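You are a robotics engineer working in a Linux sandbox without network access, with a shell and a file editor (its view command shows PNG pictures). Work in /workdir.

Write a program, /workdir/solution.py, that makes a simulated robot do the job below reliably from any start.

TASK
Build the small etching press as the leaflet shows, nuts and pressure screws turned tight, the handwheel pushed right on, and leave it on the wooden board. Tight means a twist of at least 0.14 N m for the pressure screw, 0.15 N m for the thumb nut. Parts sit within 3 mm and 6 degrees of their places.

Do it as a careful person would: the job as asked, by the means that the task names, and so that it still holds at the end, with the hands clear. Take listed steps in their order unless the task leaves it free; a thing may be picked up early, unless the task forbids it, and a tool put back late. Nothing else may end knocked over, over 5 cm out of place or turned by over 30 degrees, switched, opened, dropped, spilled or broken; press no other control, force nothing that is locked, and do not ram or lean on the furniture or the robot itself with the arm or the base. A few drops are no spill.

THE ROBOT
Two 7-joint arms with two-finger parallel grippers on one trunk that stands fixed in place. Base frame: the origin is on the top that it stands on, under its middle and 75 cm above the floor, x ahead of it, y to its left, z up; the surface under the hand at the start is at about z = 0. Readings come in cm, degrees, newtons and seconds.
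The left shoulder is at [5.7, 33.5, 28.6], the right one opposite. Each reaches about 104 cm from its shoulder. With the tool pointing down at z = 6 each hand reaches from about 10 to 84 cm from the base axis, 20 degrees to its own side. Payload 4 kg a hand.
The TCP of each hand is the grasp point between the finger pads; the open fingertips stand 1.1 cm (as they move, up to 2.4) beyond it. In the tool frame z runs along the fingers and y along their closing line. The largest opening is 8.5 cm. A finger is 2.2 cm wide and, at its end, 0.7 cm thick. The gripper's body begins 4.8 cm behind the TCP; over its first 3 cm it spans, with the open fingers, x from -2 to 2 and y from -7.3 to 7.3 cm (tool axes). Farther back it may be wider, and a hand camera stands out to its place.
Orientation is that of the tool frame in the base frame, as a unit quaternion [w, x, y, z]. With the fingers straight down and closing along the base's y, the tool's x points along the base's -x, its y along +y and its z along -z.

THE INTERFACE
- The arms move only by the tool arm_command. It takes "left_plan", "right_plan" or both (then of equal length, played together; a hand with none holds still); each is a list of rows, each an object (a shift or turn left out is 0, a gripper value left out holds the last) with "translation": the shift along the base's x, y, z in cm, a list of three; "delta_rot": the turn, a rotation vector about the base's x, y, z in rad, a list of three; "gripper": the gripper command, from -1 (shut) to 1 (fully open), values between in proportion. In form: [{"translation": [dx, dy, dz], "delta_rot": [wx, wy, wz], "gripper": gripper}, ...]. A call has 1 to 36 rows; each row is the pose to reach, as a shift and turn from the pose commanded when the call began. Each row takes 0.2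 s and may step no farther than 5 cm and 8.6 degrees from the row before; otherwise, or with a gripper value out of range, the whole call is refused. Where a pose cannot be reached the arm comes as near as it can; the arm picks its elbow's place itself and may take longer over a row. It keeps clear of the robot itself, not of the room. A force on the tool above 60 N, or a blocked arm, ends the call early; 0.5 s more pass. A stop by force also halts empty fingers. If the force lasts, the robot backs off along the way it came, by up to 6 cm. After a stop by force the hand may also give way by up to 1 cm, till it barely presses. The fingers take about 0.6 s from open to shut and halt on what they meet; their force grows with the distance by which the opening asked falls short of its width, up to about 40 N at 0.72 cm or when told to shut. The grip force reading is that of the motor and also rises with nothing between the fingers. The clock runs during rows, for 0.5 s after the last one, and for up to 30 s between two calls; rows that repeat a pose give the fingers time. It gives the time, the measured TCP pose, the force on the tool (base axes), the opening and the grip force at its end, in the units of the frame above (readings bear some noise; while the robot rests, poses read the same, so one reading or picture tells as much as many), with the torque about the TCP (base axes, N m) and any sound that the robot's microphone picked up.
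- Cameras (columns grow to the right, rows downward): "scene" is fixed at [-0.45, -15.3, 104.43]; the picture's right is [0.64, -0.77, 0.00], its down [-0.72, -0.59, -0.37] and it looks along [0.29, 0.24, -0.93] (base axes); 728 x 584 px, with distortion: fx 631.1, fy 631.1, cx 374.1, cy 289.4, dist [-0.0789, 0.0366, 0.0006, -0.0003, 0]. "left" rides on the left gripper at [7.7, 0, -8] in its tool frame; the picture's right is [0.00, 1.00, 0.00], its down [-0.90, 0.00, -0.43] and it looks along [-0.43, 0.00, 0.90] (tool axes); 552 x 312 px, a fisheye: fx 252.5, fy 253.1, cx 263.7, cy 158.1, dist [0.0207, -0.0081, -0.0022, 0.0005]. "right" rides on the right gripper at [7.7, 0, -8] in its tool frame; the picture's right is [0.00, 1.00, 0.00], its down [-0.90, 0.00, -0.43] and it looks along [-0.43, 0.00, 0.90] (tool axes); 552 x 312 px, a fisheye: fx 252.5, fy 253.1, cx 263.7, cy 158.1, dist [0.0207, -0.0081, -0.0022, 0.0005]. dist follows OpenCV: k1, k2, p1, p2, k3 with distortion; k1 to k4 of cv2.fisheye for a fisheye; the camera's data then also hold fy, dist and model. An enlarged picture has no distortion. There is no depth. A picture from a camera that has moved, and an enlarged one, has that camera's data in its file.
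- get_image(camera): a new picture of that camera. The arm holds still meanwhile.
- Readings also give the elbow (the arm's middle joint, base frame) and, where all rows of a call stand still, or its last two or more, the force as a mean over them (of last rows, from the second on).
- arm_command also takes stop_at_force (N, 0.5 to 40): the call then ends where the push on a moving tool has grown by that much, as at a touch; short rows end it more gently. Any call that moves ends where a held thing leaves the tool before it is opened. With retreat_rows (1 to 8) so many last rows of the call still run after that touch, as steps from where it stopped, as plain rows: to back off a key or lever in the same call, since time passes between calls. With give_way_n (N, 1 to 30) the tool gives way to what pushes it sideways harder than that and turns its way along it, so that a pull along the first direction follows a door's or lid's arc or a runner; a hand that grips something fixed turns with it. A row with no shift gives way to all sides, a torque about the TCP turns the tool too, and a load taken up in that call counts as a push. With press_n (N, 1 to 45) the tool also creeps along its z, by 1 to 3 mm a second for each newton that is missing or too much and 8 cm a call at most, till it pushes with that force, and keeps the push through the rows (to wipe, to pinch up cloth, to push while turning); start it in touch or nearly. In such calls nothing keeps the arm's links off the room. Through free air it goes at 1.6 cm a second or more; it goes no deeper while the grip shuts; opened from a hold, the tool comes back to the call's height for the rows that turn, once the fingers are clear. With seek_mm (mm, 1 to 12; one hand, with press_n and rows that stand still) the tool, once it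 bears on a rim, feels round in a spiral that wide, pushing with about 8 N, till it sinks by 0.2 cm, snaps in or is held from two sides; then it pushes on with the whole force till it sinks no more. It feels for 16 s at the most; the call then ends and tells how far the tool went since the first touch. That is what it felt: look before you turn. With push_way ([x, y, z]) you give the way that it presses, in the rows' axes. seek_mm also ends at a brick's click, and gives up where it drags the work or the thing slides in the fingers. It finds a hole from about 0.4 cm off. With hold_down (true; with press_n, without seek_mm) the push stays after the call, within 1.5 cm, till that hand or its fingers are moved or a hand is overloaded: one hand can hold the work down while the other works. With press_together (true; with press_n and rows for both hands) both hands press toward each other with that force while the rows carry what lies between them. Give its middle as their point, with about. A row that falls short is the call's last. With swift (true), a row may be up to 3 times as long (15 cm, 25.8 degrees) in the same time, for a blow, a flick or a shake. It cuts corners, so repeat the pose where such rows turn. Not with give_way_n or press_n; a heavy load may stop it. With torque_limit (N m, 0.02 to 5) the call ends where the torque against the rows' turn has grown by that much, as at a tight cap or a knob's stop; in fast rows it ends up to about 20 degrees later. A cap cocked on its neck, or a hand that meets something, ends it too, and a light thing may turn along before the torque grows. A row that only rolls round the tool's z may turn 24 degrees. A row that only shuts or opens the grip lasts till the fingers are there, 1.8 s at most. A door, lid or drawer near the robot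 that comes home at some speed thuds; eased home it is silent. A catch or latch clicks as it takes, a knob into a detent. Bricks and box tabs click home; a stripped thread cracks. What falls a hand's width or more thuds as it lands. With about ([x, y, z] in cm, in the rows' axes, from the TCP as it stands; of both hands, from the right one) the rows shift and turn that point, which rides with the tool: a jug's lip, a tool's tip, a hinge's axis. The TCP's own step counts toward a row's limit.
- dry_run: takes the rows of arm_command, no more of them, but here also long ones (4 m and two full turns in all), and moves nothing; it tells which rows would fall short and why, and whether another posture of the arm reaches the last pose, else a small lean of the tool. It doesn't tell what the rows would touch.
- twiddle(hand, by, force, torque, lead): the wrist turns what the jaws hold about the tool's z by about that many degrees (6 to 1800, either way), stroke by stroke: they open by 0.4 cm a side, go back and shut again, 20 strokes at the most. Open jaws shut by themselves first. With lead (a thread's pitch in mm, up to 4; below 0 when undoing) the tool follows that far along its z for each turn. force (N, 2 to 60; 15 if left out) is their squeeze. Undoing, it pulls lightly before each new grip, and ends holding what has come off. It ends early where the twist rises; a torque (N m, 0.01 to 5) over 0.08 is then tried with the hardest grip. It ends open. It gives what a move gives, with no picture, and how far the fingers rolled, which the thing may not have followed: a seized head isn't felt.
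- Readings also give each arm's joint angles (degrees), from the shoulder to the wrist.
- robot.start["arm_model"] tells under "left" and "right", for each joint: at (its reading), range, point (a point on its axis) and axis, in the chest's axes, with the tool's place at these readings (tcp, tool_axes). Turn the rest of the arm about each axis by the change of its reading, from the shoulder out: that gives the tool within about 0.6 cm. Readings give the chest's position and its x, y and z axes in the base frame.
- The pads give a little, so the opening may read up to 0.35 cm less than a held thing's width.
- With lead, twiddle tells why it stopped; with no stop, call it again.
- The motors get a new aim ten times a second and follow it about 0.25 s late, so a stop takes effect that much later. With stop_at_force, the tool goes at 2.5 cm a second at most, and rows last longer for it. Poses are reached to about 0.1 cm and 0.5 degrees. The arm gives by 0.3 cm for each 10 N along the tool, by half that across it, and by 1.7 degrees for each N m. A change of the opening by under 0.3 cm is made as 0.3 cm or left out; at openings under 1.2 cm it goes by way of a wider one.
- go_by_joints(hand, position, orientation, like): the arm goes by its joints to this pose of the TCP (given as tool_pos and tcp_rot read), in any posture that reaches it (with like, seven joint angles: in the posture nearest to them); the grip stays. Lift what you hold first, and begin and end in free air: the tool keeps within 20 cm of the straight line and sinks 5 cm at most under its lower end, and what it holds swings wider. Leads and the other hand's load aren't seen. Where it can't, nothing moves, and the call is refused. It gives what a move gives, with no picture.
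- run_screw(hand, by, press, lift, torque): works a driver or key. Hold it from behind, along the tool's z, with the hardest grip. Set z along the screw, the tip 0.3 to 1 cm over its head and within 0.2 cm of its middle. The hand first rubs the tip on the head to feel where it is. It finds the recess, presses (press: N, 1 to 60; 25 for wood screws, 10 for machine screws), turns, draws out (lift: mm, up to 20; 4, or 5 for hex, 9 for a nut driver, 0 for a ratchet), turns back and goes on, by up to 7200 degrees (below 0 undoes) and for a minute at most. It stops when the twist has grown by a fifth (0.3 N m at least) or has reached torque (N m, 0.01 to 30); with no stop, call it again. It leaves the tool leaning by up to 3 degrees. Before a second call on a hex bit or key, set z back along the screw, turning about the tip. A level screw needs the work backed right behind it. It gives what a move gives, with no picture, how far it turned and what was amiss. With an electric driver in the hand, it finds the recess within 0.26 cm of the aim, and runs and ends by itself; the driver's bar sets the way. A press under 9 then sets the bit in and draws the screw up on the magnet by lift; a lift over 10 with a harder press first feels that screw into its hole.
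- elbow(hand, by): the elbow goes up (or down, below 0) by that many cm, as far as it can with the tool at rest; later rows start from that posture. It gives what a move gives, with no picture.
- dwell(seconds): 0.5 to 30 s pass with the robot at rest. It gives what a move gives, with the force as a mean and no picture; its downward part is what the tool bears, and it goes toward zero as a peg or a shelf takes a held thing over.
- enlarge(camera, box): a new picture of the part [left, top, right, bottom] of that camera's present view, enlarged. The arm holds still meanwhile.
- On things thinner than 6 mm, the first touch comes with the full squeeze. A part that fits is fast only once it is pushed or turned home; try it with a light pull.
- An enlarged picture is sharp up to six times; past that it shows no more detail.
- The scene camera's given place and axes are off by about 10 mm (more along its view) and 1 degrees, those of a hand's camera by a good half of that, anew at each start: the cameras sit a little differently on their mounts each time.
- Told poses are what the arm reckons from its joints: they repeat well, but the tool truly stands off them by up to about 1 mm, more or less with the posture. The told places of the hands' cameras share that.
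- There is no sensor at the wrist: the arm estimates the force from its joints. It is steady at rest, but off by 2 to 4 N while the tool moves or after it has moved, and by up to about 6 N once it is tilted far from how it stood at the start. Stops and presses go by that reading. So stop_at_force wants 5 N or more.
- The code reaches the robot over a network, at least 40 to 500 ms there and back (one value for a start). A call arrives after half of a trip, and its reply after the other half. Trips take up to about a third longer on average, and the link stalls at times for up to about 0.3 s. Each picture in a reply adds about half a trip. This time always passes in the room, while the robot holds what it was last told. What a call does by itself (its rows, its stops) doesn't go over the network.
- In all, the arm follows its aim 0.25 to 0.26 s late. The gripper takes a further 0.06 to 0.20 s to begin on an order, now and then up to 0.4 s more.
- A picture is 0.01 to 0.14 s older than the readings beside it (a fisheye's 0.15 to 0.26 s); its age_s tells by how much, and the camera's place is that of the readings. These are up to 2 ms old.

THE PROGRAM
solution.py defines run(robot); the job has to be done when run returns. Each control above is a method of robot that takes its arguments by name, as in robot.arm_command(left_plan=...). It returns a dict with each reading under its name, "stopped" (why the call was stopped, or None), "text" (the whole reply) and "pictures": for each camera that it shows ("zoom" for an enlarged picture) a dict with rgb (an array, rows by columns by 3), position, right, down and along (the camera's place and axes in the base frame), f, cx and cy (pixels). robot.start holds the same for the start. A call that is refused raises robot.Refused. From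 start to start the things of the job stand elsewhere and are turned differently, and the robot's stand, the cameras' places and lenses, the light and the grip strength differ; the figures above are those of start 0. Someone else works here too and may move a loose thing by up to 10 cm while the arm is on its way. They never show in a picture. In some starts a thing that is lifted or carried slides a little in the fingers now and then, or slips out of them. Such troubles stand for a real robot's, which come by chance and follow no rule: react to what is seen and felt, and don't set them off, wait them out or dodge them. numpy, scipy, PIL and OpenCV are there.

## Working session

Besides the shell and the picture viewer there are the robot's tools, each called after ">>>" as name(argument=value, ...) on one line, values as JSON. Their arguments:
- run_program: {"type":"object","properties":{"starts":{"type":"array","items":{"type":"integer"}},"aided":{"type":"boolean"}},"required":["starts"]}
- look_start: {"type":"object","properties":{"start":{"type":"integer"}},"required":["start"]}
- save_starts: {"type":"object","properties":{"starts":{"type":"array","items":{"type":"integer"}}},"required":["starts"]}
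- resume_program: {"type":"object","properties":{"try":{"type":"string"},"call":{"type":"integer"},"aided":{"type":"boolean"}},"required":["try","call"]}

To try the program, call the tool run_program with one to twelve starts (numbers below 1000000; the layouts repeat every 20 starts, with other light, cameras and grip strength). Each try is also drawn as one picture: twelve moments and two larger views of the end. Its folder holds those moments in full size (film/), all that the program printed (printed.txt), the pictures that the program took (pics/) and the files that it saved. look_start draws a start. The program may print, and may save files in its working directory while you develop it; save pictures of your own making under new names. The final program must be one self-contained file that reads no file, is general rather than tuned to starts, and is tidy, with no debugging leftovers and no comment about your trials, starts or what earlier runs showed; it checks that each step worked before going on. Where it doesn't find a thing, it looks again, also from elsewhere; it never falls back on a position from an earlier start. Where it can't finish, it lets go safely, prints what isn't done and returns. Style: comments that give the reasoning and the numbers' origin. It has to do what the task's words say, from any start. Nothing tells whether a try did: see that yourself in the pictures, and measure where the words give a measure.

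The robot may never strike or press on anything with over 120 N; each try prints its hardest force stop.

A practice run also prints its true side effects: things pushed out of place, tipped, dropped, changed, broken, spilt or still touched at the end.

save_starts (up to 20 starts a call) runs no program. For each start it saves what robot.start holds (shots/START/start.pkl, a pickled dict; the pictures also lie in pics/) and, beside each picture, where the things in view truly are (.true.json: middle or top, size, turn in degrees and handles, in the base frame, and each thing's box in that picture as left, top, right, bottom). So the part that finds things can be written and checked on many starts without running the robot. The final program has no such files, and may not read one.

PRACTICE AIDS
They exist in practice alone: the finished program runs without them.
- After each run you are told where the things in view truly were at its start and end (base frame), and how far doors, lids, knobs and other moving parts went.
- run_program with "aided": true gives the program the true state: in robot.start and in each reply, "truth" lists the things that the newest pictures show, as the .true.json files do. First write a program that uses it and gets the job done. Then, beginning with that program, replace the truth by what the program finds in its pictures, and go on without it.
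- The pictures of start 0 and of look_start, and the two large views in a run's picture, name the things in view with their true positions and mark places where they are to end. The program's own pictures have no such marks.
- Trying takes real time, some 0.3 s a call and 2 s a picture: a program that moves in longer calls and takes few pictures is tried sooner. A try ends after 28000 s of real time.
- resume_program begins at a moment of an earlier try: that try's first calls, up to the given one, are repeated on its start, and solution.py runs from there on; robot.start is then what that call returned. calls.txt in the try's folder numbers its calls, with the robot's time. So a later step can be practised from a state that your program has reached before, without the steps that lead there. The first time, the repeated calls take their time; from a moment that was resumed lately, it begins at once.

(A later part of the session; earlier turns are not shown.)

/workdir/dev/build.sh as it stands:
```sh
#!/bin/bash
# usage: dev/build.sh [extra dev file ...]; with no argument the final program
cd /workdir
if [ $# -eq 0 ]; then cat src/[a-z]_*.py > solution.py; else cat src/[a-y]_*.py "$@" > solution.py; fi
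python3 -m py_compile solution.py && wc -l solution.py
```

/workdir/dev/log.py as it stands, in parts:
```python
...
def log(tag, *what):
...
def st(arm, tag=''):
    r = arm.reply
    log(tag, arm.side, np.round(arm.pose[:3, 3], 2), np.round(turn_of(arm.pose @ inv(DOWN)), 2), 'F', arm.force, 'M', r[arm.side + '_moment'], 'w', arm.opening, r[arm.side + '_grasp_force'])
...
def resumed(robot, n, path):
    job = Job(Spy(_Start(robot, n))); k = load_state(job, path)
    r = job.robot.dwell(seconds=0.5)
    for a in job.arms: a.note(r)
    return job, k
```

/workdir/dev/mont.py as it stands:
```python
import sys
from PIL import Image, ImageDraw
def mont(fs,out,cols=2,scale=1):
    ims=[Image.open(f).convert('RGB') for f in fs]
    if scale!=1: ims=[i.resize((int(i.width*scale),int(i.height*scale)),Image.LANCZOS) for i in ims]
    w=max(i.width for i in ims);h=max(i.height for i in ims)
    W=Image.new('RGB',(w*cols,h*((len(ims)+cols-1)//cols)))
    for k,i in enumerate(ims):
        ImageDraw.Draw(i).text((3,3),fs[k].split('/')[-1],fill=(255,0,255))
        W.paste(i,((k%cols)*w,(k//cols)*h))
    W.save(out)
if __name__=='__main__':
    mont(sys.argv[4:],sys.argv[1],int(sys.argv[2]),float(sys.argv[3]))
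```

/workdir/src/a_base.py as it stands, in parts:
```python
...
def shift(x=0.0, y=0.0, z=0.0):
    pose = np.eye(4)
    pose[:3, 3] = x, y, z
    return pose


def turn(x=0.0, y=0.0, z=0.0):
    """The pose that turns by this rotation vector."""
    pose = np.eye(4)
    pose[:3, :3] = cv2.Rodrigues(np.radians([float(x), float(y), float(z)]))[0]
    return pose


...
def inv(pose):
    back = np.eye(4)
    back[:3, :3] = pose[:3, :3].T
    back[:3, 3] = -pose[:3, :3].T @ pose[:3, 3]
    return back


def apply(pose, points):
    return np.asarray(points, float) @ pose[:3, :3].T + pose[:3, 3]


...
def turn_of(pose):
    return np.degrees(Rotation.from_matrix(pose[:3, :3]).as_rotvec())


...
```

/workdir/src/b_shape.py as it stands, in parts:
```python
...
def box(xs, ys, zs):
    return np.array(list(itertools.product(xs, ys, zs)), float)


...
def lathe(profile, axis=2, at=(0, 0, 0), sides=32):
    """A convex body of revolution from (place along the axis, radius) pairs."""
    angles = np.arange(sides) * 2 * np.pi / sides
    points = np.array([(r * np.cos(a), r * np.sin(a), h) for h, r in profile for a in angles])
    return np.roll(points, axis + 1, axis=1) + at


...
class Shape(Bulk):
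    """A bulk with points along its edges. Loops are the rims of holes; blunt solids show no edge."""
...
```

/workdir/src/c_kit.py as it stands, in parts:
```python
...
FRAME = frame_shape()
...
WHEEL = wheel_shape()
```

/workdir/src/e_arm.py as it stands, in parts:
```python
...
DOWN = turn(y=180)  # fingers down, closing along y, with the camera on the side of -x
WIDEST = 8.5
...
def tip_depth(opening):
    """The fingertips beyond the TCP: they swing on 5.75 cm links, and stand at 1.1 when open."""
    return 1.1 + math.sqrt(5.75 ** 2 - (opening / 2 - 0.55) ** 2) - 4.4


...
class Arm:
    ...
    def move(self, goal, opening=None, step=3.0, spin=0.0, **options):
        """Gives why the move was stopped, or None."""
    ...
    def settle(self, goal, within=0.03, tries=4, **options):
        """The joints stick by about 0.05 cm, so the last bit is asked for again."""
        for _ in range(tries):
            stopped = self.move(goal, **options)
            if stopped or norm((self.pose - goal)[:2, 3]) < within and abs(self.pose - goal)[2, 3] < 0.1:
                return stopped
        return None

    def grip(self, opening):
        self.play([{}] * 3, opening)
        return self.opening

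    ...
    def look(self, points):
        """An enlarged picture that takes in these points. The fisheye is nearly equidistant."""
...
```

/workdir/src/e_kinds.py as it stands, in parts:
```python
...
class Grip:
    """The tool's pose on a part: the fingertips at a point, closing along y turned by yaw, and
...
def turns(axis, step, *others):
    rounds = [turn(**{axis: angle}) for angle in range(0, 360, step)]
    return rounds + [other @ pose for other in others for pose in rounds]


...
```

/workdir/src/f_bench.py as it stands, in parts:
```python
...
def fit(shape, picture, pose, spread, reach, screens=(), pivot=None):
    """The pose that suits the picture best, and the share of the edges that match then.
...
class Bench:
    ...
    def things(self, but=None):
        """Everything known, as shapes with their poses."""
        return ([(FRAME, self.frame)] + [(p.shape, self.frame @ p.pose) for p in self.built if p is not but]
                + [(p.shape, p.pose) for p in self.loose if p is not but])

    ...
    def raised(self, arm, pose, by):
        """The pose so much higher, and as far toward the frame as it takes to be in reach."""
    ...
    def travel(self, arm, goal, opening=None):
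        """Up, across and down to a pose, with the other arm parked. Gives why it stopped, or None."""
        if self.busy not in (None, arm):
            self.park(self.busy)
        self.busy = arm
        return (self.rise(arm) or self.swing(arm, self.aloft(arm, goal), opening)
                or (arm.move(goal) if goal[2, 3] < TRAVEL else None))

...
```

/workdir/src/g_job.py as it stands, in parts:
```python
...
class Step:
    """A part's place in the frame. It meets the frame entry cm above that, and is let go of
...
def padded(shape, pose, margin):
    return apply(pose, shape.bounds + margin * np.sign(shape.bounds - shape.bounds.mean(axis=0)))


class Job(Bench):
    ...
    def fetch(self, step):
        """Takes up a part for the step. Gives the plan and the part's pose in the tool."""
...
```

```bash
cd /workdir; cat runs/010_start0/log.txt | cut -c1-260 | grep -v "off \[" ; tail -1 runs/010_start0/log.txt | cut -c1-1500
```

```text
[{'name': 'small press frame', 'centre': [31.8, 11.1, 5.8], 'size': [18.0, 13.2, 9.7], 'yaw': -90.0, 'tilt': 0, 'foot_top_z': [0.9, 10.6]}, {'name': 'bearing block', 'centre': [37.3, 11.1, 7.7], 'size': [3.2, 1.6, 1.6], 'yaw': 90.0, 'tilt': 178, 'foot_top_z': 
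[3|918s] plan thumb nut 1.519 left [ 40.012 -21.219   3.68 ] [ -0.01  -0.01 105.31] 0.000
[8|926s] take [ 40.015 -21.21    0.919] [ 0.1   0.04 -0.36] -> v001_take
[11|931s] down left [ 40.07 -21.2    3.78] [  0.13   0.13 104.38] F [ 1.  -0.5  2.2] M [0.01, 0.23, 0.04] w 3.290 0.100
[12|932s] shut left [ 40.07 -21.2    3.77] [  0.13   0.13 104.38] F [ 1.  -0.5  2.1] M [0.02, 0.27, 0.04] w 2.030 39.700
[17|939s] sight [37.334  8.327 11.952] [ 0.06 -0.3  90.25] [31.82  11.068  0.935] [ 0.03  0.06 -0.04] 0.744 0.926 slid [0.05  0.004 0.216] [ 0.12 -0.12 -0.29] -> v002_sight
   <22 arm_command> stopped in row 9 (left hand): the force on the tool changed by as much as was asked; the commanded pose now lies on the row's line, as far along as the tool got
[22|946s] in left [37.34  8.4  13.13] [  0.13   0.13 104.7 ] F [ 2.2 -1.6  0.8] M [0.01, 0.44, 0.01] w 2.030 39.400
[23|946s] pic [37.355  8.374 10.096] [-0.03 -0.63 92.37] 0.858 [ 5.529 -2.686  9.168] [-0.1  -0.65 92.41] -> v003_pic
   <24 twiddle> fingers rolled: 720.0 | strokes: 5
[24|994s] tw left [37.3   8.4  12.95] [  0.25   0.12 -75.71] F [ 0.6 -0.2  1.6] M [-0.06, 0.24, -0.01] w 3.120 0.100
[25|994s] pic [37.308  8.396  9.918] [-0.47  0.32 91.27] 1.000 [ 5.481 -2.664  8.989] [-0.54  0.3  91.31] -> v004_pic
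   <26 arm_command> left hand out of reach, approached as far as the arm can: row 5 (row 5: joint 6, 7 at its end (1 is at the shoulder); short by 0.1 cm and 6.0 degrees)
   <27 arm_command> left hand out of reach, approached as far as the arm can: row 1 (row 1: joint 6, 7 at its end (1 is at the shoulder); short by 0.1 cm and 7.0 degrees)
   <28 twiddle> fingers rolled: 720.0 | strokes: 6
[28|1064s] tw left [37.32  8.43 12.24] [-0.   -0.61 71.19] F [ 1.2 -0.2 -0.2] M [-0.13, 0.39, -0.07] w 3.120 0.100
[29|1064s] pic [37.273  8.342  8.937] [ 1.63 -1.99 93.38] 0.451 [ 5.447 -2.718  8.009] [ 1.56 -2.01 93.43] -> v005_pic
   <31 twiddle> fingers rolled: 720.0 | strokes: 5
[31|1114s] tw left [37.29  8.38 11.89] [  0.12   0.   -75.46] F [ 0.  -0.1  1.4] M [-0.06, 0.13, -0.03] w 3.120 0.000
[32|1114s] pic [37.324  8.401  8.672] [-2.2   0.19 94.74] 0.473 [ 5.498 -2.659  7.744] [-2.26  0.17 94.78] -> v006_pic
   <33 arm_command> left hand out of reach, approached as far as the arm can: row 5 (row 5: joint 6, 7 at its end (1 is at the shoulder); short by 0.1 cm and 6.0 degrees)
   <34 arm_command> left hand out of reach, approached as far as the arm can: row 1 (row 1: joint 6, 7 at its end (1 is at the shoulder); short by 0.1 cm and 7.0 degrees)
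   <35 twiddle> fingers rolled: 0.0 | strokes: 2 | stopped: the twist at the wrist rose to the torque asked for
[35|1138s] tw left [37.31  8.37 11.37] [-0.25  0.   83.51] F [1.8 0.  1.1] M [0.04, 0.31, 0.02] w 3.120 0.000
[36|1138s] pic [37.339  8.33   8.563] [ 0.28 -1.62 88.05] 0.483 [ 5.514 -2.731  7.635] [ 0.22 -1.64 88.1 ] -> v007_pic
[39|1141s] free -6 left [37.23  8.43 11.57] [  0.4    0.4  110.62] F [ 1.3 -1.6  0.6] M [0.15, 0.36, 0.04] w 3.120 0.200
[40|1142s] free -4 left [37.22  8.43 11.55] [  0.4    0.4  108.96] F [ 2.3  0.  -0.4] M [-0.04, 0.45, 0.07] w 3.120 0.000
[41|1143s] free -2 left [37.22  8.43 11.54] [  0.4    0.4  107.08] F [ 2.2 -0.8  0.4] M [0.11, 0.45, -0.01] w 3.120 0.000
[42|1144s] free 0 left [37.17  8.53 11.61] [  0.4   0.4 104.7] F [1.3 0.2 0.5] M [-0.08, 0.28, -0.06] w 3.120 0.100
[43|1145s] free 1 left [37.28  8.41 11.52] [  0.4    0.4  103.65] F [ 0.5 -0.2  0.9] M [-0.03, 0.14, 0.01] w 3.120 0.200
[44|1146s] free 2 left [37.25  8.49 11.63] [  0.39   0.39 102.66] F [ 1.1 -1.7  1.4] M [0.25, 0.23, -0.05] w 3.120 0.100
[47|1149s] shut left [37.34  8.44 11.67] [  0.13   0.   103.65] F [5.8 2.3 1.6] M [-0.2, 0.07, -0.77] w 2.360 39.800
[48|1150s] held 0 left [37.33  8.43 11.67] [ -0.13   0.   102.82] F [4.  2.4 2.4] M [-0.23, -0.01, -0.71] w 2.320 40.200
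[49|1152s] held 1 left [37.33  8.43 11.67] [ -0.13   0.   102.91] F [3.9 2.4 2.3] M [-0.23, -0.02, -0.72] w 2.320 40.200
[50|1153s] held 2 left [37.26  8.41 11.83] [ -0.    -0.26 102.91] F [2.4 2.7 5.7] M [-0.03, -0.13, -0.3] w 2.070 40.000
[51|1154s] held 3 left [37.26  8.41 11.84] [ -0.    -0.13 102.91] F [1.3 1.3 4.1] M [-0.09, -0.04, -0.12] w 2.070 39.500
[52|1155s] held 4 left [37.26  8.41 11.84] [  0.13  -0.13 102.59] F [1.5 1.5 3.8] M [-0.07, -0.05, 0.1] w 2.070 39.600
[53|1156s] held 5 left [37.26  8.41 11.84] [  0.13  -0.13 101.93] F [0.4 0.6 3.9] M [0.04, -0.11, 0.1] w 2.070 39.800
[54|1158s] held 6 left [37.26  8.41 11.84] [  0.13  -0.13 101.28] F [-0.4  0.5  3.6] M [0.03, -0.22, 0.08] w 2.070 39.200
[55|1159s] held 7 left [37.26  8.42 11.84] [ -0.    0.  101.2] F [-0.5  0.5  3.7] M [0.01, -0.26, 0.09] w 2.070 40.000
[56|1160s] held 8 left [37.26  8.41 11.84] [ -0.13  -0.13 100.71] F [-0.5  3.6  4.3] M [-0.02, -0.26, 0.09] w 2.070 39.900
[57|1161s] held 9 left [37.26  8.41 11.84] [ 0.13 -0.13 99.82] F [1.5 2.  3.8] M [-0.02, -0.23, 0.04] w 2.070 40.500
[58|1162s] held 10 left [37.26  8.41 11.84] [ 0.13 -0.13 99.49] F [1.6 1.9 3.6] M [-0.04, -0.19, 0.06] w 2.070 39.500
[59|1163s] held 11 left [37.26  8.41 11.84] [ 0.13  0.   98.76] F [-0.1  0.1  4.3] M [0.07, -0.21, 0.07] w 2.070 39.200
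[61|1165s] pic [37.279  8.363  8.57 ] [ 1.25 -1.64 90.7 ] 0.520 [ 5.453 -2.697  7.641] [ 1.19 -1.66 90.74] -> v008_pic
[63|1168s] plan thumb nut 1.659 left [37.926 -2.508  3.68 ] [ 0.   -0.02 74.72] 0.000
[68|1178s] take [37.906 -2.531  0.929] [ 0.06 -0.01  0.74] -> v009_take
[71|1182s] down left [37.98 -2.58  3.69] [ 0.25 -0.12 76.03] F [1.2 0.  2.7] M [-0.04, 0.33, -0.02] w 3.290 0.000
[72|1184s] shut left [37.98 -2.58  3.69] [ 0.25 -0.12 76.03] F [ 1.3 -0.1  2.7] M [-0.02, 0.35, -0.06] w 2.030 39.400
[77|1190s] sight [26.358 13.855 12.11 ] [ 0.25  0.01 59.56] [31.844 11.024  0.946] [ 0.02  0.01 -0.55] 0.717 0.958 slid [-0.026  0.003 -0.001] [ 0.01 -0.03  0.01] -> v010_sight
   <83 arm_command> stopped in row 9 (left hand): the force on the tool changed by as much as was asked; the commanded pose now lies on the row's line, as far along as the tool got
[83|1198s] in left [26.33 13.72 12.89] [ 0.37  0.25 74.47] F [0.2 0.1 0.8] M [0.01, 0.22, -0.05] w 2.030 39.700
[84|1198s] pic [26.329 13.768 10.088] [ 0.23 -0.41 59.42] 0.764 [-5.542  2.695  9.14 ] [ 0.21 -0.41 59.96] -> v011_pic
   <85 twiddle> fingers rolled: 720.0 | strokes: 5
[85|1248s] tw left [26.3  13.76 12.58] [  -0.13   -0.27 -105.53] F [ 1.6 -0.2  1.5] M [0.04, 0.39, -0.09] w 3.120 0.200
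[86|1248s] pic [26.331 13.819  9.934] [-0.35  0.   58.08] 0.943 [-5.541  2.746  8.986] [-0.37  0.   58.63] -> v012_pic
   <89 twiddle> fingers rolled: 720.0 | strokes: 5
[89|1303s] tw left [26.34 13.81 12.57] [  -0.4     0.   -106.26] F [ 2.9 -1.4  1.5] M [0.09, 0.48, -0.04] w 3.120 0.100
[90|1303s] pic [26.345 13.828  9.735] [-0.29  0.12 57.02] 0.938 [-5.527  2.755  8.787] [-0.32  0.11 57.57] -> v013_pic
   <91 arm_command> left hand out of reach, approached as far as the arm can: row 5 (row 5: joint 6, 7 at its end (1 is at the shoulder); short by 0.2 cm and 8.0 degrees)
   <92 arm_command> left hand out of reach, approached as far as the arm can: row 1 (row 1: joint 6, 7 at its end (1 is at the shoulder); short by 0.1 cm and 7.0 degrees)
   <93 twiddle> fingers rolled: 720.0 | strokes: 7
[93|1380s] tw left [26.32 13.8  12.4 ] [-0.12 -0.47 42.56] F [ 0.7  0.8 -0.3] M [-0.13, 0.14, -0.01] w 3.040 0.000
[94|1380s] pic [26.295 13.763  9.55 ] [-0.11 -0.31 53.5 ] 0.958 [-5.576  2.688  8.602] [-0.13 -0.31 54.04] -> v014_pic
   <96 twiddle> fingers rolled: 2.0 | strokes: 2 | stopped: the twist at the wrist rose to the torque asked for
[96|1393s] tw left [26.32 13.75 12.31] [-0.12  0.   66.08] F [-0.3 -0.6  1.9] M [0.1, 0.18, -0.03] w 3.040 0.000
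[97|1393s] pic [26.319 13.764  9.544] [ 0.35  0.1  50.32] 0.952 [-5.552  2.69   8.596] [ 0.32  0.1  50.86] -> v015_pic
[100|1397s] plan thumb nut 1.520 left [ 40.016 -10.012   3.681] [-0.03 -0.01 75.04] 0.000
[105|1406s] take [40.018 -9.986  0.926] [ 0.07 -0.05 -0.18] -> v016_take
[108|1410s] down left [39.97 -9.9   3.76] [-0.12 -0.12 74.89] F [3.8 1.8 3.5] M [-0.21, 0.72, 0.03] w 3.250 0.000
[109|1412s] shut left [40.02 -9.97  3.77] [-0.12 -0.12 74.89] F [4.1 1.8 2.5] M [-0.22, 0.78, -0.02] w 2.030 39.600
[114|1418s] sight [26.33   8.193 12.195] [ 0.08 -0.24 59.29] [31.791 11.041  0.947] [ 0.02  0.02 -0.49] 0.787 0.871 slid [0.084 0.005 0.054] [-0.06 -0.2   0.03] -> v017_sight
   <120 arm_command> stopped in row 9 (left hand): the force on the tool changed by as much as was asked; the commanded pose now lies on the row's line, as far along as the tool got
[120|1425s] in left [26.3   8.45 12.98] [-0.25  0.37 74.4 ] F [ 1.7 -0.7  1.3] M [0.29, 0.3, 0.06] w 2.030 39.800
[121|1425s] pic [26.271  8.398 10.076] [ 0.67 -0.02 60.64] 0.808 [-5.5   -2.687  9.129] [ 0.64 -0.02 61.13] -> v018_pic
   <122 twiddle> fingers rolled: 720.0 | strokes: 5
[122|1474s] tw left [26.29  8.43 12.75] [  -0.13    0.13 -106.1 ] F [1.5 0.6 1.6] M [-0.1, 0.38, 0.09] w 3.120 0.100
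[123|1474s] pic [26.288  8.441  9.897] [-0.09  0.17 58.  ] 0.951 [-5.484 -2.644  8.95 ] [-0.12  0.17 58.49] -> v019_pic
   <124 arm_command> left hand out of reach, approached as far as the arm can: row 5 (row 5: joint 6, 7 at its end (1 is at the shoulder); short by 0.2 cm and 10.0 degrees)
   <125 arm_command> left hand out of reach, approached as far as the arm can: row 1 (row 1: joint 6, 7 at its end (1 is at the shoulder); short by 0.1 cm and 8.0 degrees)
   <126 twiddle> fingers rolled: 720.0 | strokes: 6
[126|1544s] tw left [26.29  8.43 12.51] [-0.12 -0.23 43.69] F [1.1 0.4 0.6] M [-0.09, 0.33, -0.01] w 3.120 0.100
[127|1544s] pic [26.24   8.381  9.745] [ 0.05  0.36 58.15] 0.971 [-5.531 -2.703  8.797] [ 0.02  0.36 58.64] -> v020_pic
   <129 twiddle> fingers rolled: 720.0 | strokes: 5
[129|1594s] tw left [26.32  8.44 12.32] [   0.      0.66 -105.27] F [1.5 1.9 0.9] M [-0.4, 0.28, -0.01] w 3.120 0.000
[130|1594s] pic [26.307  8.459  9.515] [ 0.01  0.2  57.86] 0.900 [-5.465 -2.625  8.568] [-0.02  0.2  58.35] -> v021_pic
   <132 twiddle> fingers rolled: 2.0 | strokes: 2 | stopped: the twist at the wrist rose to the torque asked for
[132|1611s] tw left [26.3   8.44 12.41] [-0.24  0.12 64.52] F [ 0.6 -0.1 -1.3] M [0.1, 0.2, -0.05] w 3.120 0.100
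[133|1611s] pic [26.262  8.385  9.546] [ 0.27  0.33 48.85] 0.990 [-5.509 -2.699  8.599] [ 0.24  0.32 49.35] -> v022_pic
STATE 15 after call 136
[136|1615s] plan pressure screw 0.536 left [ 31.799 -23.928   6.777] [-0.03 -0.03 75.32] 0.000
[141|1623s] take [ 31.778 -23.889   0.881] [ 0.05 -0.01  0.02] -> v023_take
[144|1628s] down left [ 31.77 -23.83   6.78] [ 0.25 -0.12 75.37] F [ 1.5 -0.5  0.9] M [0.13, 0.39, -0.05] w 4.080 0.000
[145|1629s] shut left [ 31.77 -23.84   6.8 ] [ 0.25  0.   75.37] F [ 1.3 -0.5  1.6] M [0.13, 0.4, -0.04] w 2.890 39.400
[150|1636s] sight [37.301 10.922 11.001] [-0.19 -0.36 59.66] [31.791 11.041  0.947] [ 0.02  0.02 -0.49] 0.763 0.000 slid [0.07  0.005 0.02 ] [ 0.44 -0.21  0.07] -> v024_sight
   <154 arm_command> stopped in row 6 (left hand): the force on the tool changed by as much as was asked; the commanded pose now lies on the row's line, as far along as the tool got
[154|1640s] in left [37.39 11.06 15.24] [-0.25  0.62 74.72] F [1.8 1.4 1.7] M [-0.35, 0.44, 0.05] w 2.890 39.800
[155|1640s] pic [37.377 11.014  9.298] [ 0.15 -0.23 59.6 ] 0.726 [5.583 0.025 8.352] [ 0.13 -0.24 60.09] -> v025_pic
   <156 twiddle> fingers rolled: 720.0 | strokes: 6
[156|1702s] tw left [37.39 10.96 15.02] [ 0.25  0.37 74.31] F [2.7 0.9 0.3] M [-0.17, 0.54, 0.12] w 4.350 0.000
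[157|1702s] pic [37.382 10.984  9.052] [ 0.03 -0.03 58.86] 0.945 [ 5.588 -0.006  8.107] [ 0.01 -0.03 59.35] -> v026_pic
   <159 twiddle> fingers rolled: 720.0 | strokes: 6
[159|1763s] tw left [37.41 10.96 14.75] [ 0.61  0.86 73.9 ] F [ 2.1 -1.1 -0.6] M [0.12, 0.49, -0.02] w 4.350 0.000
[160|1763s] pic [37.373 10.975  8.815] [ 0.05  0.01 58.34] 0.933 [ 5.58  -0.015  7.87 ] [ 0.02  0.01 58.83] -> v027_pic
   <162 twiddle> fingers rolled: 693.0 | strokes: 7 | stopped: the twist at the wrist rose to the torque asked for
[162|1832s] tw left [37.41 10.99 14.54] [ 0.62  1.11 74.79] F [ 1.  -1.7 -1.5] M [0.34, 0.22, -0.03] w 4.280 0.000
[163|1832s] pic [37.364 11.008  8.559] [ 0.11  0.07 62.03] 0.924 [5.571 0.018 7.614] [ 0.09  0.07 62.52] -> v028_pic
[165|1834s] free -6 left [37.35 11.08 14.44] [-0.    0.62 80.67] F [ 2.4 -0.5 -0.4] M [0.2, 0.39, 0.06] w 4.280 0.000
[166|1835s] free -4 left [37.32 11.07 14.44] [ 0.37  0.62 78.96] F [ 2.2 -0.7 -0.4] M [0.18, 0.36, 0.08] w 4.280 0.000
[167|1836s] free -2 left [37.33 11.07 14.45] [ 0.37  0.62 76.67] F [ 1.6 -0.3 -0.6] M [0.09, 0.31, 0.07] w 4.280 0.100
[168|1837s] free 0 left [37.32 11.07 14.46] [-0.12  0.49 74.79] F [ 1.1  1.4 -1.2] M [-0.21, 0.28, 0.07] w 4.280 0.100
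[169|1838s] free 1 left [37.33 11.06 14.45] [ 0.37  0.61 73.74] F [ 1.8  1.2 -1.4] M [-0.15, 0.41, 0.03] w 4.280 0.000
[170|1839s] free 2 left [37.31 11.04 14.43] [-0.12  0.61 72.75] F [1.  0.7 0. ] M [-0.02, 0.32, 0.01] w 4.280 0.100
[173|1842s] shut left [37.39 11.09 14.48] [-0.    0.86 74.88] F [ 1.9 -0.9 -2.3] M [0.01, 0.07, 0.02] w 2.930 40.100
[174|1843s] held 0 left [37.4  11.09 14.48] [-0.    0.86 74.79] F [ 0.9 -0.7 -2.5] M [-0.01, 0.17, 0.16] w 2.930 39.200
[175|1844s] held 1 left [37.4  11.08 14.48] [-0.    0.86 74.06] F [ 0.8 -0.1 -3.3] M [-0.04, 0.19, 0.24] w 2.930 39.800
[176|1846s] held 2 left [37.4  11.08 14.48] [-0.    0.86 74.06] F [ 0.8 -0.1 -3.4] M [-0.05, 0.19, 0.26] w 2.930 40.000
[177|1847s] held 3 left [37.4  11.08 14.48] [-0.    0.86 73.49] F [ 0.6 -0.5 -2.7] M [-0.01, 0.21, 0.23] w 2.930 39.600
[178|1848s] held 4 left [37.4  11.08 14.48] [-0.    0.86 72.91] F [ 0.4  0.3 -3. ] M [-0.13, 0.16, 0.29] w 2.930 40.200
[179|1849s] held 5 left [37.4  11.08 14.48] [-0.    0.86 72.27] F [ 0.8 -0.1 -2. ] M [-0.04, 0.24, 0.27] w 2.930 39.800
[180|1850s] held 6 left [37.4  11.08 14.48] [-0.    0.86 72.27] F [ 0.7 -0.4 -2.2] M [-0.05, 0.27, 0.56] w 2.930 39.300
[182|1852s] pic [37.351 11.005  8.584] [ 0.09  0.01 59.51] 0.928 [5.558 0.015 7.638] [ 0.07  0.01 60.  ] -> v029_pic
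[184|1855s] plan pressure screw 0.025 left [ 31.8   -17.93    6.777] [ 0.02  0.03 77.3 ] 0.000
[189|1862s] take [ 31.784 -17.911   0.899] [ 0.06 -0.04  0.02] -> v030_take
[192|1866s] down left [ 31.76 -17.93   6.73] [-0.12 -0.12 75.05] F [1.8 0.  0.7] M [-0.06, 0.48, 0.06] w 4.080 0.000
[193|1868s] shut left [ 31.73 -17.93   6.88] [-0.12 -0.12 75.05] F [2.  0.1 1.4] M [-0.06, 0.49, 0.02] w 2.890 39.800
[198|1874s] sight [26.34  11.167 10.943] [-0.04 -0.76 59.18] [31.816 11.12   0.947] [ 0.02  0.01 -0.54] 0.738 0.913 slid [-0.037  0.001  0.088] [ 0.38 -0.47 -0.03] -> v031_sight
   <204 arm_command> stopped in row 7 (left hand): the force on the tool changed by as much as was asked; the commanded pose now lies on the row's line, as far along as the tool got
[204|1881s] in left [26.35 11.11 15.28] [-0.    0.49 74.15] F [ 1.8 -1.1  0.7] M [0.13, 0.48, 0.03] w 2.890 39.500
[205|1881s] pic [26.355 11.166  9.272] [ 0.12 -0.28 58.74] 0.819 [-5.463 -0.002  8.324] [ 0.1  -0.28 59.28] -> v032_pic
   <206 twiddle> fingers rolled: 720.0 | strokes: 5
[206|1932s] tw left [26.35 11.22 15.06] [   0.13    0.8  -105.85] F [2.9 1.  1.1] M [-0.15, 0.59, 0.02] w 4.350 0.100
[207|1932s] pic [26.312 11.145  9.065] [-0.03  0.1  59.8 ] 0.878 [-5.506 -0.024  8.117] [-0.06  0.1  60.33] -> v033_pic
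   <208 arm_command> left hand out of reach, approached as far as the arm can: row 5 (row 5: joint 6, 7 at its end (1 is at the shoulder); short by 0.2 cm and 9.0 degrees)
   <209 arm_command> left hand out of reach, approached as far as the arm can: row 1 (row 1: joint 6, 7 at its end (1 is at the shoulder); short by 0.1 cm and 8.0 degrees)
   <210 twiddle> fingers rolled: 700.0 | strokes: 5
[210|1994s] tw left [26.36 11.15 14.87] [   0.41    0.27 -116.24] F [0.1 0.7 1.1] M [-0.01, 0.18, 0.07] w 4.350 0.000
[211|1994s] pic [26.348 11.138  8.815] [-0.11  0.21 50.24] 0.916 [-5.47  -0.031  7.867] [-0.14  0.2  50.77] -> v034_pic
   <212 arm_command> left hand out of reach, approached as far as the arm can: row 3 (row 3: joint 6, 7 at its end (1 is at the shoulder); short by 0.1 cm and 3.0 degrees)
   <213 arm_command> left hand out of reach, approached as far as the arm can: row 1 (row 1: joint 6, 7 at its end (1 is at the shoulder); short by 0.1 cm and 8.0 degrees)
   <214 twiddle> fingers rolled: 720.0 | strokes: 6
[214|2064s] tw left [26.34 11.14 14.65] [ 0.47 -0.7  43.54] F [ 1.  -1.5 -0.8] M [0.2, 0.32, 0.0] w 4.410 0.000
[215|2064s] pic [26.331 11.138  8.507] [-0.29  0.44 50.21] 0.932 [-5.487 -0.03   7.56 ] [-0.32  0.44 50.75] -> v035_pic
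   <218 twiddle> fingers rolled: 11.0 | strokes: 2 | stopped: the twist at the wrist rose to the torque asked for
[218|2079s] tw left [26.33 11.09 14.49] [ 0.12  0.71 53.13] F [ 0.8 -0.7  2.4] M [0.09, 0.25, -0.08] w 4.410 0.100
[219|2079s] pic [26.345 11.153  8.573] [ 0.25 -0.41 60.81] 0.890 [-5.473 -0.015  7.625] [ 0.22 -0.41 61.35] -> v036_pic
STATE 17 after call 222
[{'name': 'small press frame', 'centre': [31.8, 11.1, 5.8], 'size': [18.0, 13.2, 9.7], 'yaw': -91.0, 'tilt': 0, 'foot_top_z': [0.9, 10.6]}, {'name': 'bearing block', 'centre': [37.3, 11.1, 7.7], 'size': [3.2, 1.6, 1.6], 'yaw': 89.0, 'tilt': 178, 'foot_top_z': 
[{'name': 'small press frame', 'centre': [31.8, 11.1, 5.8], 'size': [18.0, 13.2, 9.7], 'yaw': -91.0, 'tilt': 0, 'foot_top_z': [0.9, 10.6]}, {'name': 'bearing block', 'centre': [37.3, 11.1, 7.7], 'size': [3.2, 1.6, 1.6], 'yaw': 89.0, 'tilt': 178, 'foot_top_z': [6.8, 8.5]}, {'name': 'bearing block', 'centre': [26.3, 11.2, 3.1], 'size': [3.2, 1.6, 1.6], 'yaw': -91.0, 'tilt': 0, 'foot_top_z': [2.3, 3.9]}, {'name': 'bearing block', 'centre': [26.3, 11.2, 7.7], 'size': [3.2, 1.6, 1.6], 'yaw': 89.0, 'tilt': 178, 'foot_top_z': [6.8, 8.5]}, {'name': 'guide roller', 'centre': [31.6, 5.0, 4.1], 'size': [1.6, 1.6, 12.0], 'yaw': -91.0, 'tilt': 90, 'foot_top_z': [3.2, 5.0]}, {'name': 'lower roller', 'centre': [31.8, 11.1, 3.5], 'size': [2.8, 2.8, 12.8], 'yaw': -91.0, 'tilt': 90, 'foot_top_z': [1.8, 5.1]}, {'name': 'upper roller', 'centre': [30.6, 11.2, 7.3], 'size': [3.6, 3.6, 16.0], 'yaw': -91.0, 'tilt': 90, 'foot_top_z': [5.3, 9.3]}, {'name': 'press bed', 'centre': [31.8, 11.0, 6.0], 'size': [18.0, 9.8, 2.2], 'yaw': -91.0, 'tilt': 0, 'foot_top_z': [4.9, 7.1]}, {'name': 'handwheel', 'centre': [23.8, -20.9, 4.9], 'size': [8.0, 7.9, 1.8], 'yaw': -90.0, 'tilt': 90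, 'foot_top_z': [1.0, 8.9]}, {'name': 'press bridge', 'centre': [26.3, 11.2, 9.1], 'size': [7.4, 1.8, 0.8], 'yaw': -91.0, 'tilt': 0, 'foot_top_z': [8.7, 9.5]}, {'name': 'press bridge', 'centre': [37.4, 11.0, 9.1], 'size': [7.4, 1.8, 0.8], 'yaw': -91.0, 'tilt': 0, 'foot_top_z': [8.7, 9.5]}, {'name': 'pressure screw', 'centre': [26.3,
```

```bash
cd /workdir; for d in runs/00[5-9]_* runs/010*; do echo $d $(stat -c %y $d/solution.py | cut -c12-19) first $(ls -tr --time-style=full-iso -l $d | sed -n 2p | awk '{print $7}' | cut -c1-8) last $(ls -t --time-style=full-iso -l $d | sed -n 2p | awk '{print $7}' | cut -c1-8) $(tail -1 $d/calls.txt); done; ls -l --time-style=full-iso runs/010_start0/*.jpg | awk '{print $7, $9}' | cut -c1-8,19- | head -40; nproc; free -g
```

```text
runs/005_start0 18:19:00 first 00:00:00 last 18:21:16 59 138.8 s go_by_joints
runs/005_start1 18:19:17 first 00:00:00 last 18:21:49 61 163.3 s go_by_joints
runs/005_start10 18:19:17 first 00:00:00 last 18:21:31 59 139.6 s go_by_joints
runs/005_start13 18:19:00 first 00:00:00 last 18:21:36 61 168.2 s go_by_joints
runs/005_start4 18:18:59 first 00:00:00 last 18:21:23 61 145.0 s go_by_joints
runs/005_start9 18:19:00 first 00:00:00 last 18:21:18 59 138.9 s go_by_joints
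runs/006_start0 18:23:19 first 00:00:00 last 18:29:25 187 310.8 s enlarge
runs/007_start1 18:40:48 first 00:00:00 last 18:42:47 56 111.4 s dry_run
runs/007_start11 18:40:48 first 00:00:00 last 18:42:33 50 101.9 s dry_run
runs/007_start3 18:40:49 first 00:00:00 last 18:42:27 53 88.1 s dry_run
runs/007_start9 18:40:49 first 00:00:00 last 18:42:15 47 74.8 s dry_run
runs/008_start0 18:49:17 first 00:00:00 last 19:04:07 342 679.5 s enlarge
runs/009_start0 19:18:21 first 00:00:00 last 19:42:00 374 922.2 s enlarge
runs/010_start0 19:44:34 first 00:00:00 last 20:30:08 597 2083.7 s get_image
19:52:19 runs/010_start0/v001_take.jpg
19:52:36 runs/010_start0/v002_sight.jpg
19:52:47 runs/010_start0/v003_pic.jpg
19:54:36 runs/010_start0/v004_pic.jpg
19:57:08 runs/010_start0/v005_pic.jpg
19:59:04 runs/010_start0/v006_pic.jpg
19:59:51 runs/010_start0/v007_pic.jpg
20:00:59 runs/010_start0/v008_pic.jpg
20:01:11 runs/010_start0/v009_take.jpg
20:01:26 runs/010_start0/v010_sight.jpg
20:01:40 runs/010_start0/v011_pic.jpg
20:03:31 runs/010_start0/v012_pic.jpg
20:05:25 runs/010_start0/v013_pic.jpg
20:08:08 runs/010_start0/v014_pic.jpg
20:08:39 runs/010_start0/v015_pic.jpg
20:08:51 runs/010_start0/v016_take.jpg
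20:09:08 runs/010_start0/v017_sight.jpg
20:09:22 runs/010_start0/v018_pic.jpg
20:11:17 runs/010_start0/v019_pic.jpg
20:13:16 runs/010_start0/v020_pic.jpg
20:14:53 runs/010_start0/v021_pic.jpg
20:15:20 runs/010_start0/v022_pic.jpg
20:15:30 runs/010_start0/v023_take.jpg
20:15:44 runs/010_start0/v024_sight.jpg
20:15:52 runs/010_start0/v025_pic.jpg
20:17:40 runs/010_start0/v026_pic.jpg
20:19:36 runs/010_start0/v027_pic.jpg
20:21:58 runs/010_start0/v028_pic.jpg
20:22:33 runs/010_start0/v029_pic.jpg
20:22:43 runs/010_start0/v030_take.jpg
20:22:59 runs/010_start0/v031_sight.jpg
20:23:12 runs/010_start0/v032_pic.jpg
20:25:02 runs/010_start0/v033_pic.jpg
20:26:53 runs/010_start0/v034_pic.jpg
20:28:55 runs/010_start0/v035_pic.jpg
20:29:20 runs/010_start0/v036_pic.jpg
2
               total        used        free      shared  buff/cache   available
Mem:               3           0           3           0           0           3
Swap:              0           0           0
```

```bash
cd /workdir; ls runs/003_start0/*wheel*png runs/003_start0/*w*_zoom.png | sort -u; python3 dev/mont.py /tmp/a.png 3 0.9 $(ls runs/003_start0/*wh*_zoom.png | head -5) runs/010_start0/v036_pic.jpg
```

```text
runs/003_start0/hw0_zoom.png
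runs/003_start0/hw1_zoom.png
runs/003_start0/hw2_zoom.pngls: cannot access 'runs/003_start0/*wheel*png': No such file or directory
ls: cannot access 'runs/003_start0/*wh*_zoom.png': No such file or directory
```

View /tmp/a.png

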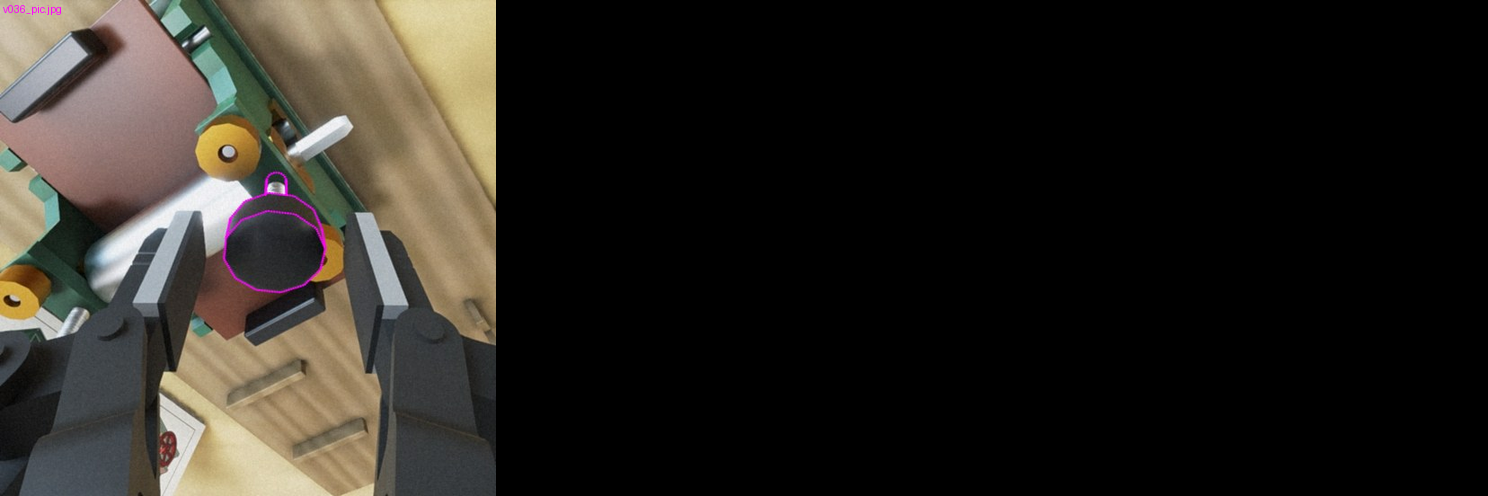

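```bash
cd /workdir; python3 dev/mont.py /tmp/a.png 3 1 runs/003_start0/hw?_zoom.png
```

```text
(no output)
```

View /tmp/a.png

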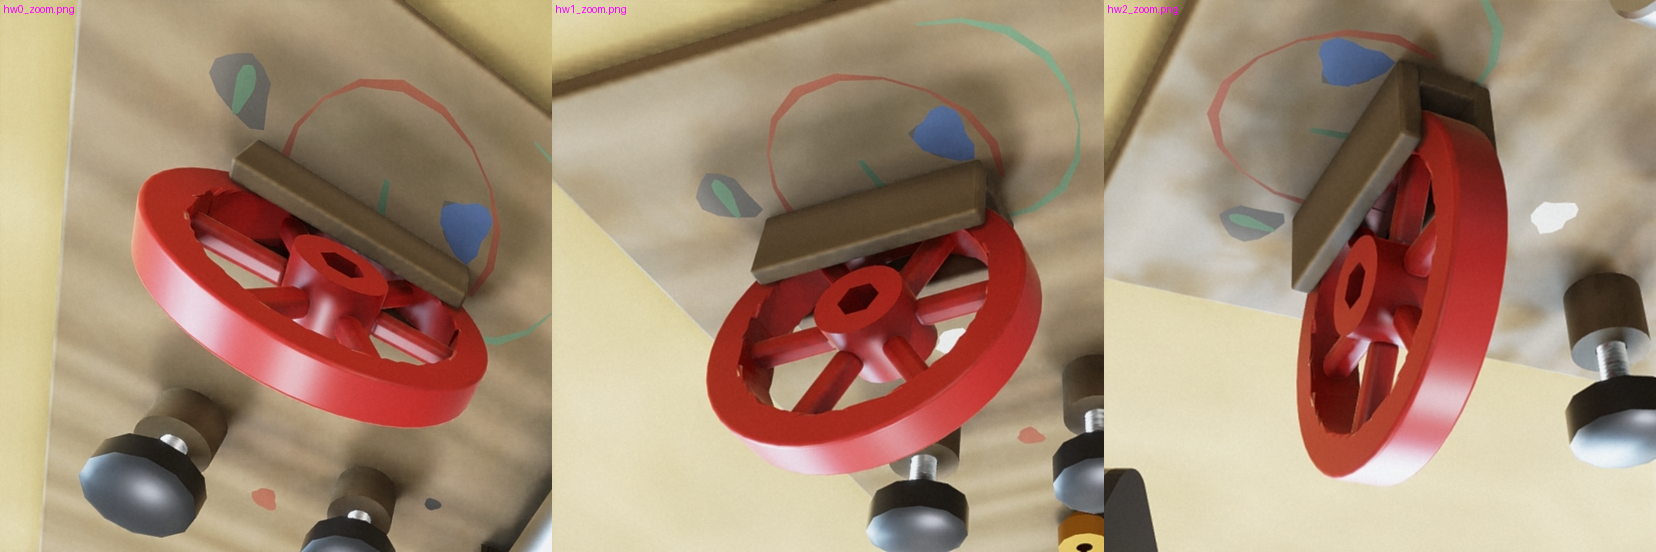

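```bash
cd /workdir; cat > dev/x_6.py <<'EOF'
HEX = Shape('steel', [lathe([(-9.2, .326), (-8.8, .5), (-6.8, .5)], 0, sides=6)], blunt=[lathe([(-6.8, .5), (-6, .5)], 0)], step=0.04)
def run(robot):
    job, k = resumed(robot, 0, '/workdir/runs/010_start0/state17.pkl')
    step = Step('handwheel', shift(-10.6, 0, 6.4), 0, 0, [Grip(8.0, (-.4, 0, -.6), 180)])
    step.kind.turns = turns('x', 60)
    plan, held = job.fetch(step)
    arm = plan.arm
    seat = shift(-7.7, 0, 6.4) @ plan.put_turn
    job.travel(arm, job.frame @ shift(-4.2) @ seat @ inv(held))
    for k in range(2):
        picture = arm.look(np.vstack([padded(WHEEL, arm.pose @ held, 0.3), apply(job.frame, box((-9, -5), (-4, 4), (5, 9)))]))
        pivot = arm.pose @ shift(z=tip_depth(arm.opening) - 0.5)
        pose, match = fit(WHEEL, picture, arm.pose @ held, [.2, .05, .2, 2, 2, .5], 0.3, pivot=pivot)
        log('wheel', picture, WHEEL, pose, match, inv(job.frame) @ pose, 'slid', inv(pivot) @ pose @ inv(arm.pose @ held) @ pivot)
        held = inv(arm.pose) @ pose
        axle = job.frame @ shift(z=6.4)
        picture = arm.look(padded(HEX, axle, 1.0))
        hexp, match = fit(HEX, picture, axle, [.1, .1, .05, 10, .1, .1], 0.2, job.things()[:1] + [(p.shape, job.frame @ p.pose) for p in job.built if p.kind.name != 'upper roller'], axle @ shift(-8))
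        log('hex', picture, HEX, hexp, match, inv(job.frame) @ hexp)
        if match < 0.5: hexp = axle
        goal = hexp @ shift(-7.7) @ plan.put_turn @ inv(held)
        way = job.frame[:3, 0]
        arm.settle(shift(*way * (-3.6 if k == 0 else -2.8)) @ goal, 0.03)
        log('off', (arm.pose - goal)[:3, 3], turn_of(arm.pose @ inv(goal)))
    def pic(tag):
        picture = arm.look(np.vstack([padded(WHEEL, job.frame @ seat, 1), apply(job.frame, box((-9, 7), (-4, 4), (5, 9)))]))
        frame, fm = fit(FRAME, picture, job.frame, [.5, .3, .03, .1, .1, .5], 0.4, job.things()[1:])
        log(tag, picture, FRAME, frame, fm)
    for f in (8, 12):
        arm.move(shift(*way * -0.9) @ goal, step=0.15, stop_at_force=f)
        st(arm, 'on'); log('off', (arm.pose - goal)[:3, 3], turn_of(arm.pose @ inv(goal)))
    pic('part')
    got = (arm.pose - goal)[:3, 3] @ way
    if got < -1.9: return
    arm.grip(WIDEST)
    pusher = job.frame @ shift(-7.7 - .6 - 1.1, 0, 6.4) @ Grip(6.4, (0, 0, -1), 180).pose
    arm.move(shift(*way * (got - 0.6 - 1.3)) @ arm.pose, step=1)
    arm.move(shift(*way * (got - 0.6)) @ pusher, 6.4, step=1)
    pic('back')
    for f in (8, 8, 8, 8, 8):
        arm.move(shift(*way * 0.8) @ pusher, step=0.1, stop_at_force=f)
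        st(arm, 'push'); log('off', (arm.pose - pusher)[:3, 3], turn_of(arm.pose @ inv(pusher)))
        pic('push')
        if (arm.pose - pusher)[:3, 3] @ way > 0.5: break
    arm.move(shift(*way * -1.5) @ pusher, step=1)
    arm.move(shift(z=7) @ arm.pose, WIDEST)
    job.travel(arm, job.raised(arm, job.frame @ shift(-7.7, 0, 0) @ turn(z=90) @ DOWN @ shift(-5), 14))
    picture = arm.look(padded(WHEEL, job.frame @ seat, 2))
    frame, fm = fit(FRAME, picture, job.frame, [.5, .3, .03, .1, .1, .5], 0.4, job.things()[1:])
    pose, match = fit(WHEEL, picture, frame @ seat, [.5, .1, .1, 5, 1, 1], 0.6, job.things())
    log('end', picture, WHEEL, pose, FRAME, frame, match, fm, inv(frame) @ pose)
EOF
dev/build.sh dev/log.py dev/x_6.py
```

```text
1212 solution.py
```

>>> resume_program(try="010_start0", call=597)

```text
start 0: the program ran to its end; ended at 2126 s after 43 calls; force stops 0; side effects: none; picture: runs/011_start0/film.png
truly, at the start (base frame, cm): small press frame middle [31.8, 11.1, 5.8], turned -90.0 degrees; wooden board top [32.8, 11.1, 0.0], turned -90.0 degrees; bearing block middle [22.8, 25.6, 1.7], turned -90.0 degrees; bearing block middle [22.8, -3.4, 1.7], turned 90.0 degrees; guide roller middle [26.8, 40.1, 2.4], turned -90.0 degrees; bearing block middle [29.8, 25.6, 1.7], turned -90.0 degrees; bearing block middle [29.8, -3.4, 1.7], turned 90.0 degrees; guide roller middle [26.8, 45.1, 2.4], turned -90.0 degrees; lower roller middle [26.8, 33.1, 3.0], turned -90.0 degrees; upper roller middle [27.6, -10.9, 3.4], turned -90.0 degrees; press bed middle [41.3, 34.6, 3.2], turned -90.0 degrees; handwheel middle [23.8, -20.9, 4.9], turned -90.0 degrees; press bridge middle [45.0, -7.3, 2.0], turned -90.0 degrees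; press bridge middle [45.0, -18.5, 2.0], turned -90.0 degrees; pressure screw middle [31.8, -17.9, 3.3], turned -90.0 degrees; thumb nut middle [37.9, -2.5, 1.6], turned 1.0 degrees
truly, at the end (base frame, cm): small press frame middle [31.8, 11.1, 5.8], turned -90.0 degrees; bearing block middle [37.3, 11.1, 7.7], turned 90.0 degrees; guide roller middle [31.9, 17.3, 4.1], turned -90.0 degrees; bearing block middle [26.3, 11.2, 3.1], turned -90.0 degrees; bearing block middle [26.3, 11.2, 7.7], turned 90.0 degrees; guide roller middle [31.7, 5.0, 4.1], turned -90.0 degrees; lower roller middle [31.8, 11.2, 3.5], turned -90.0 degrees; upper roller middle [30.6, 11.2, 7.3], turned -91.0 degrees; press bed middle [31.9, 11.0, 6.0], turned -90.0 degrees; handwheel middle [22.4, 11.3, 7.3], turned -90.0 degrees; press bridge middle [26.3, 11.2, 9.1], turned -91.0 degrees; press bridge middle [37.3, 11.1, 9.1], turned -92.0 degrees; pressure screw middle [26.3, 11.2, 10.9], turned -89.0 degrees; thumb nut middle [26.3, 13.9, 10.1], turned -10.0 degrees; thumb nut middle [26.3, 8.5, 10.1], turned -104.0 degrees; pressure screw middle [37.3, 11.1, 10.9], turned -91.0 degrees
```

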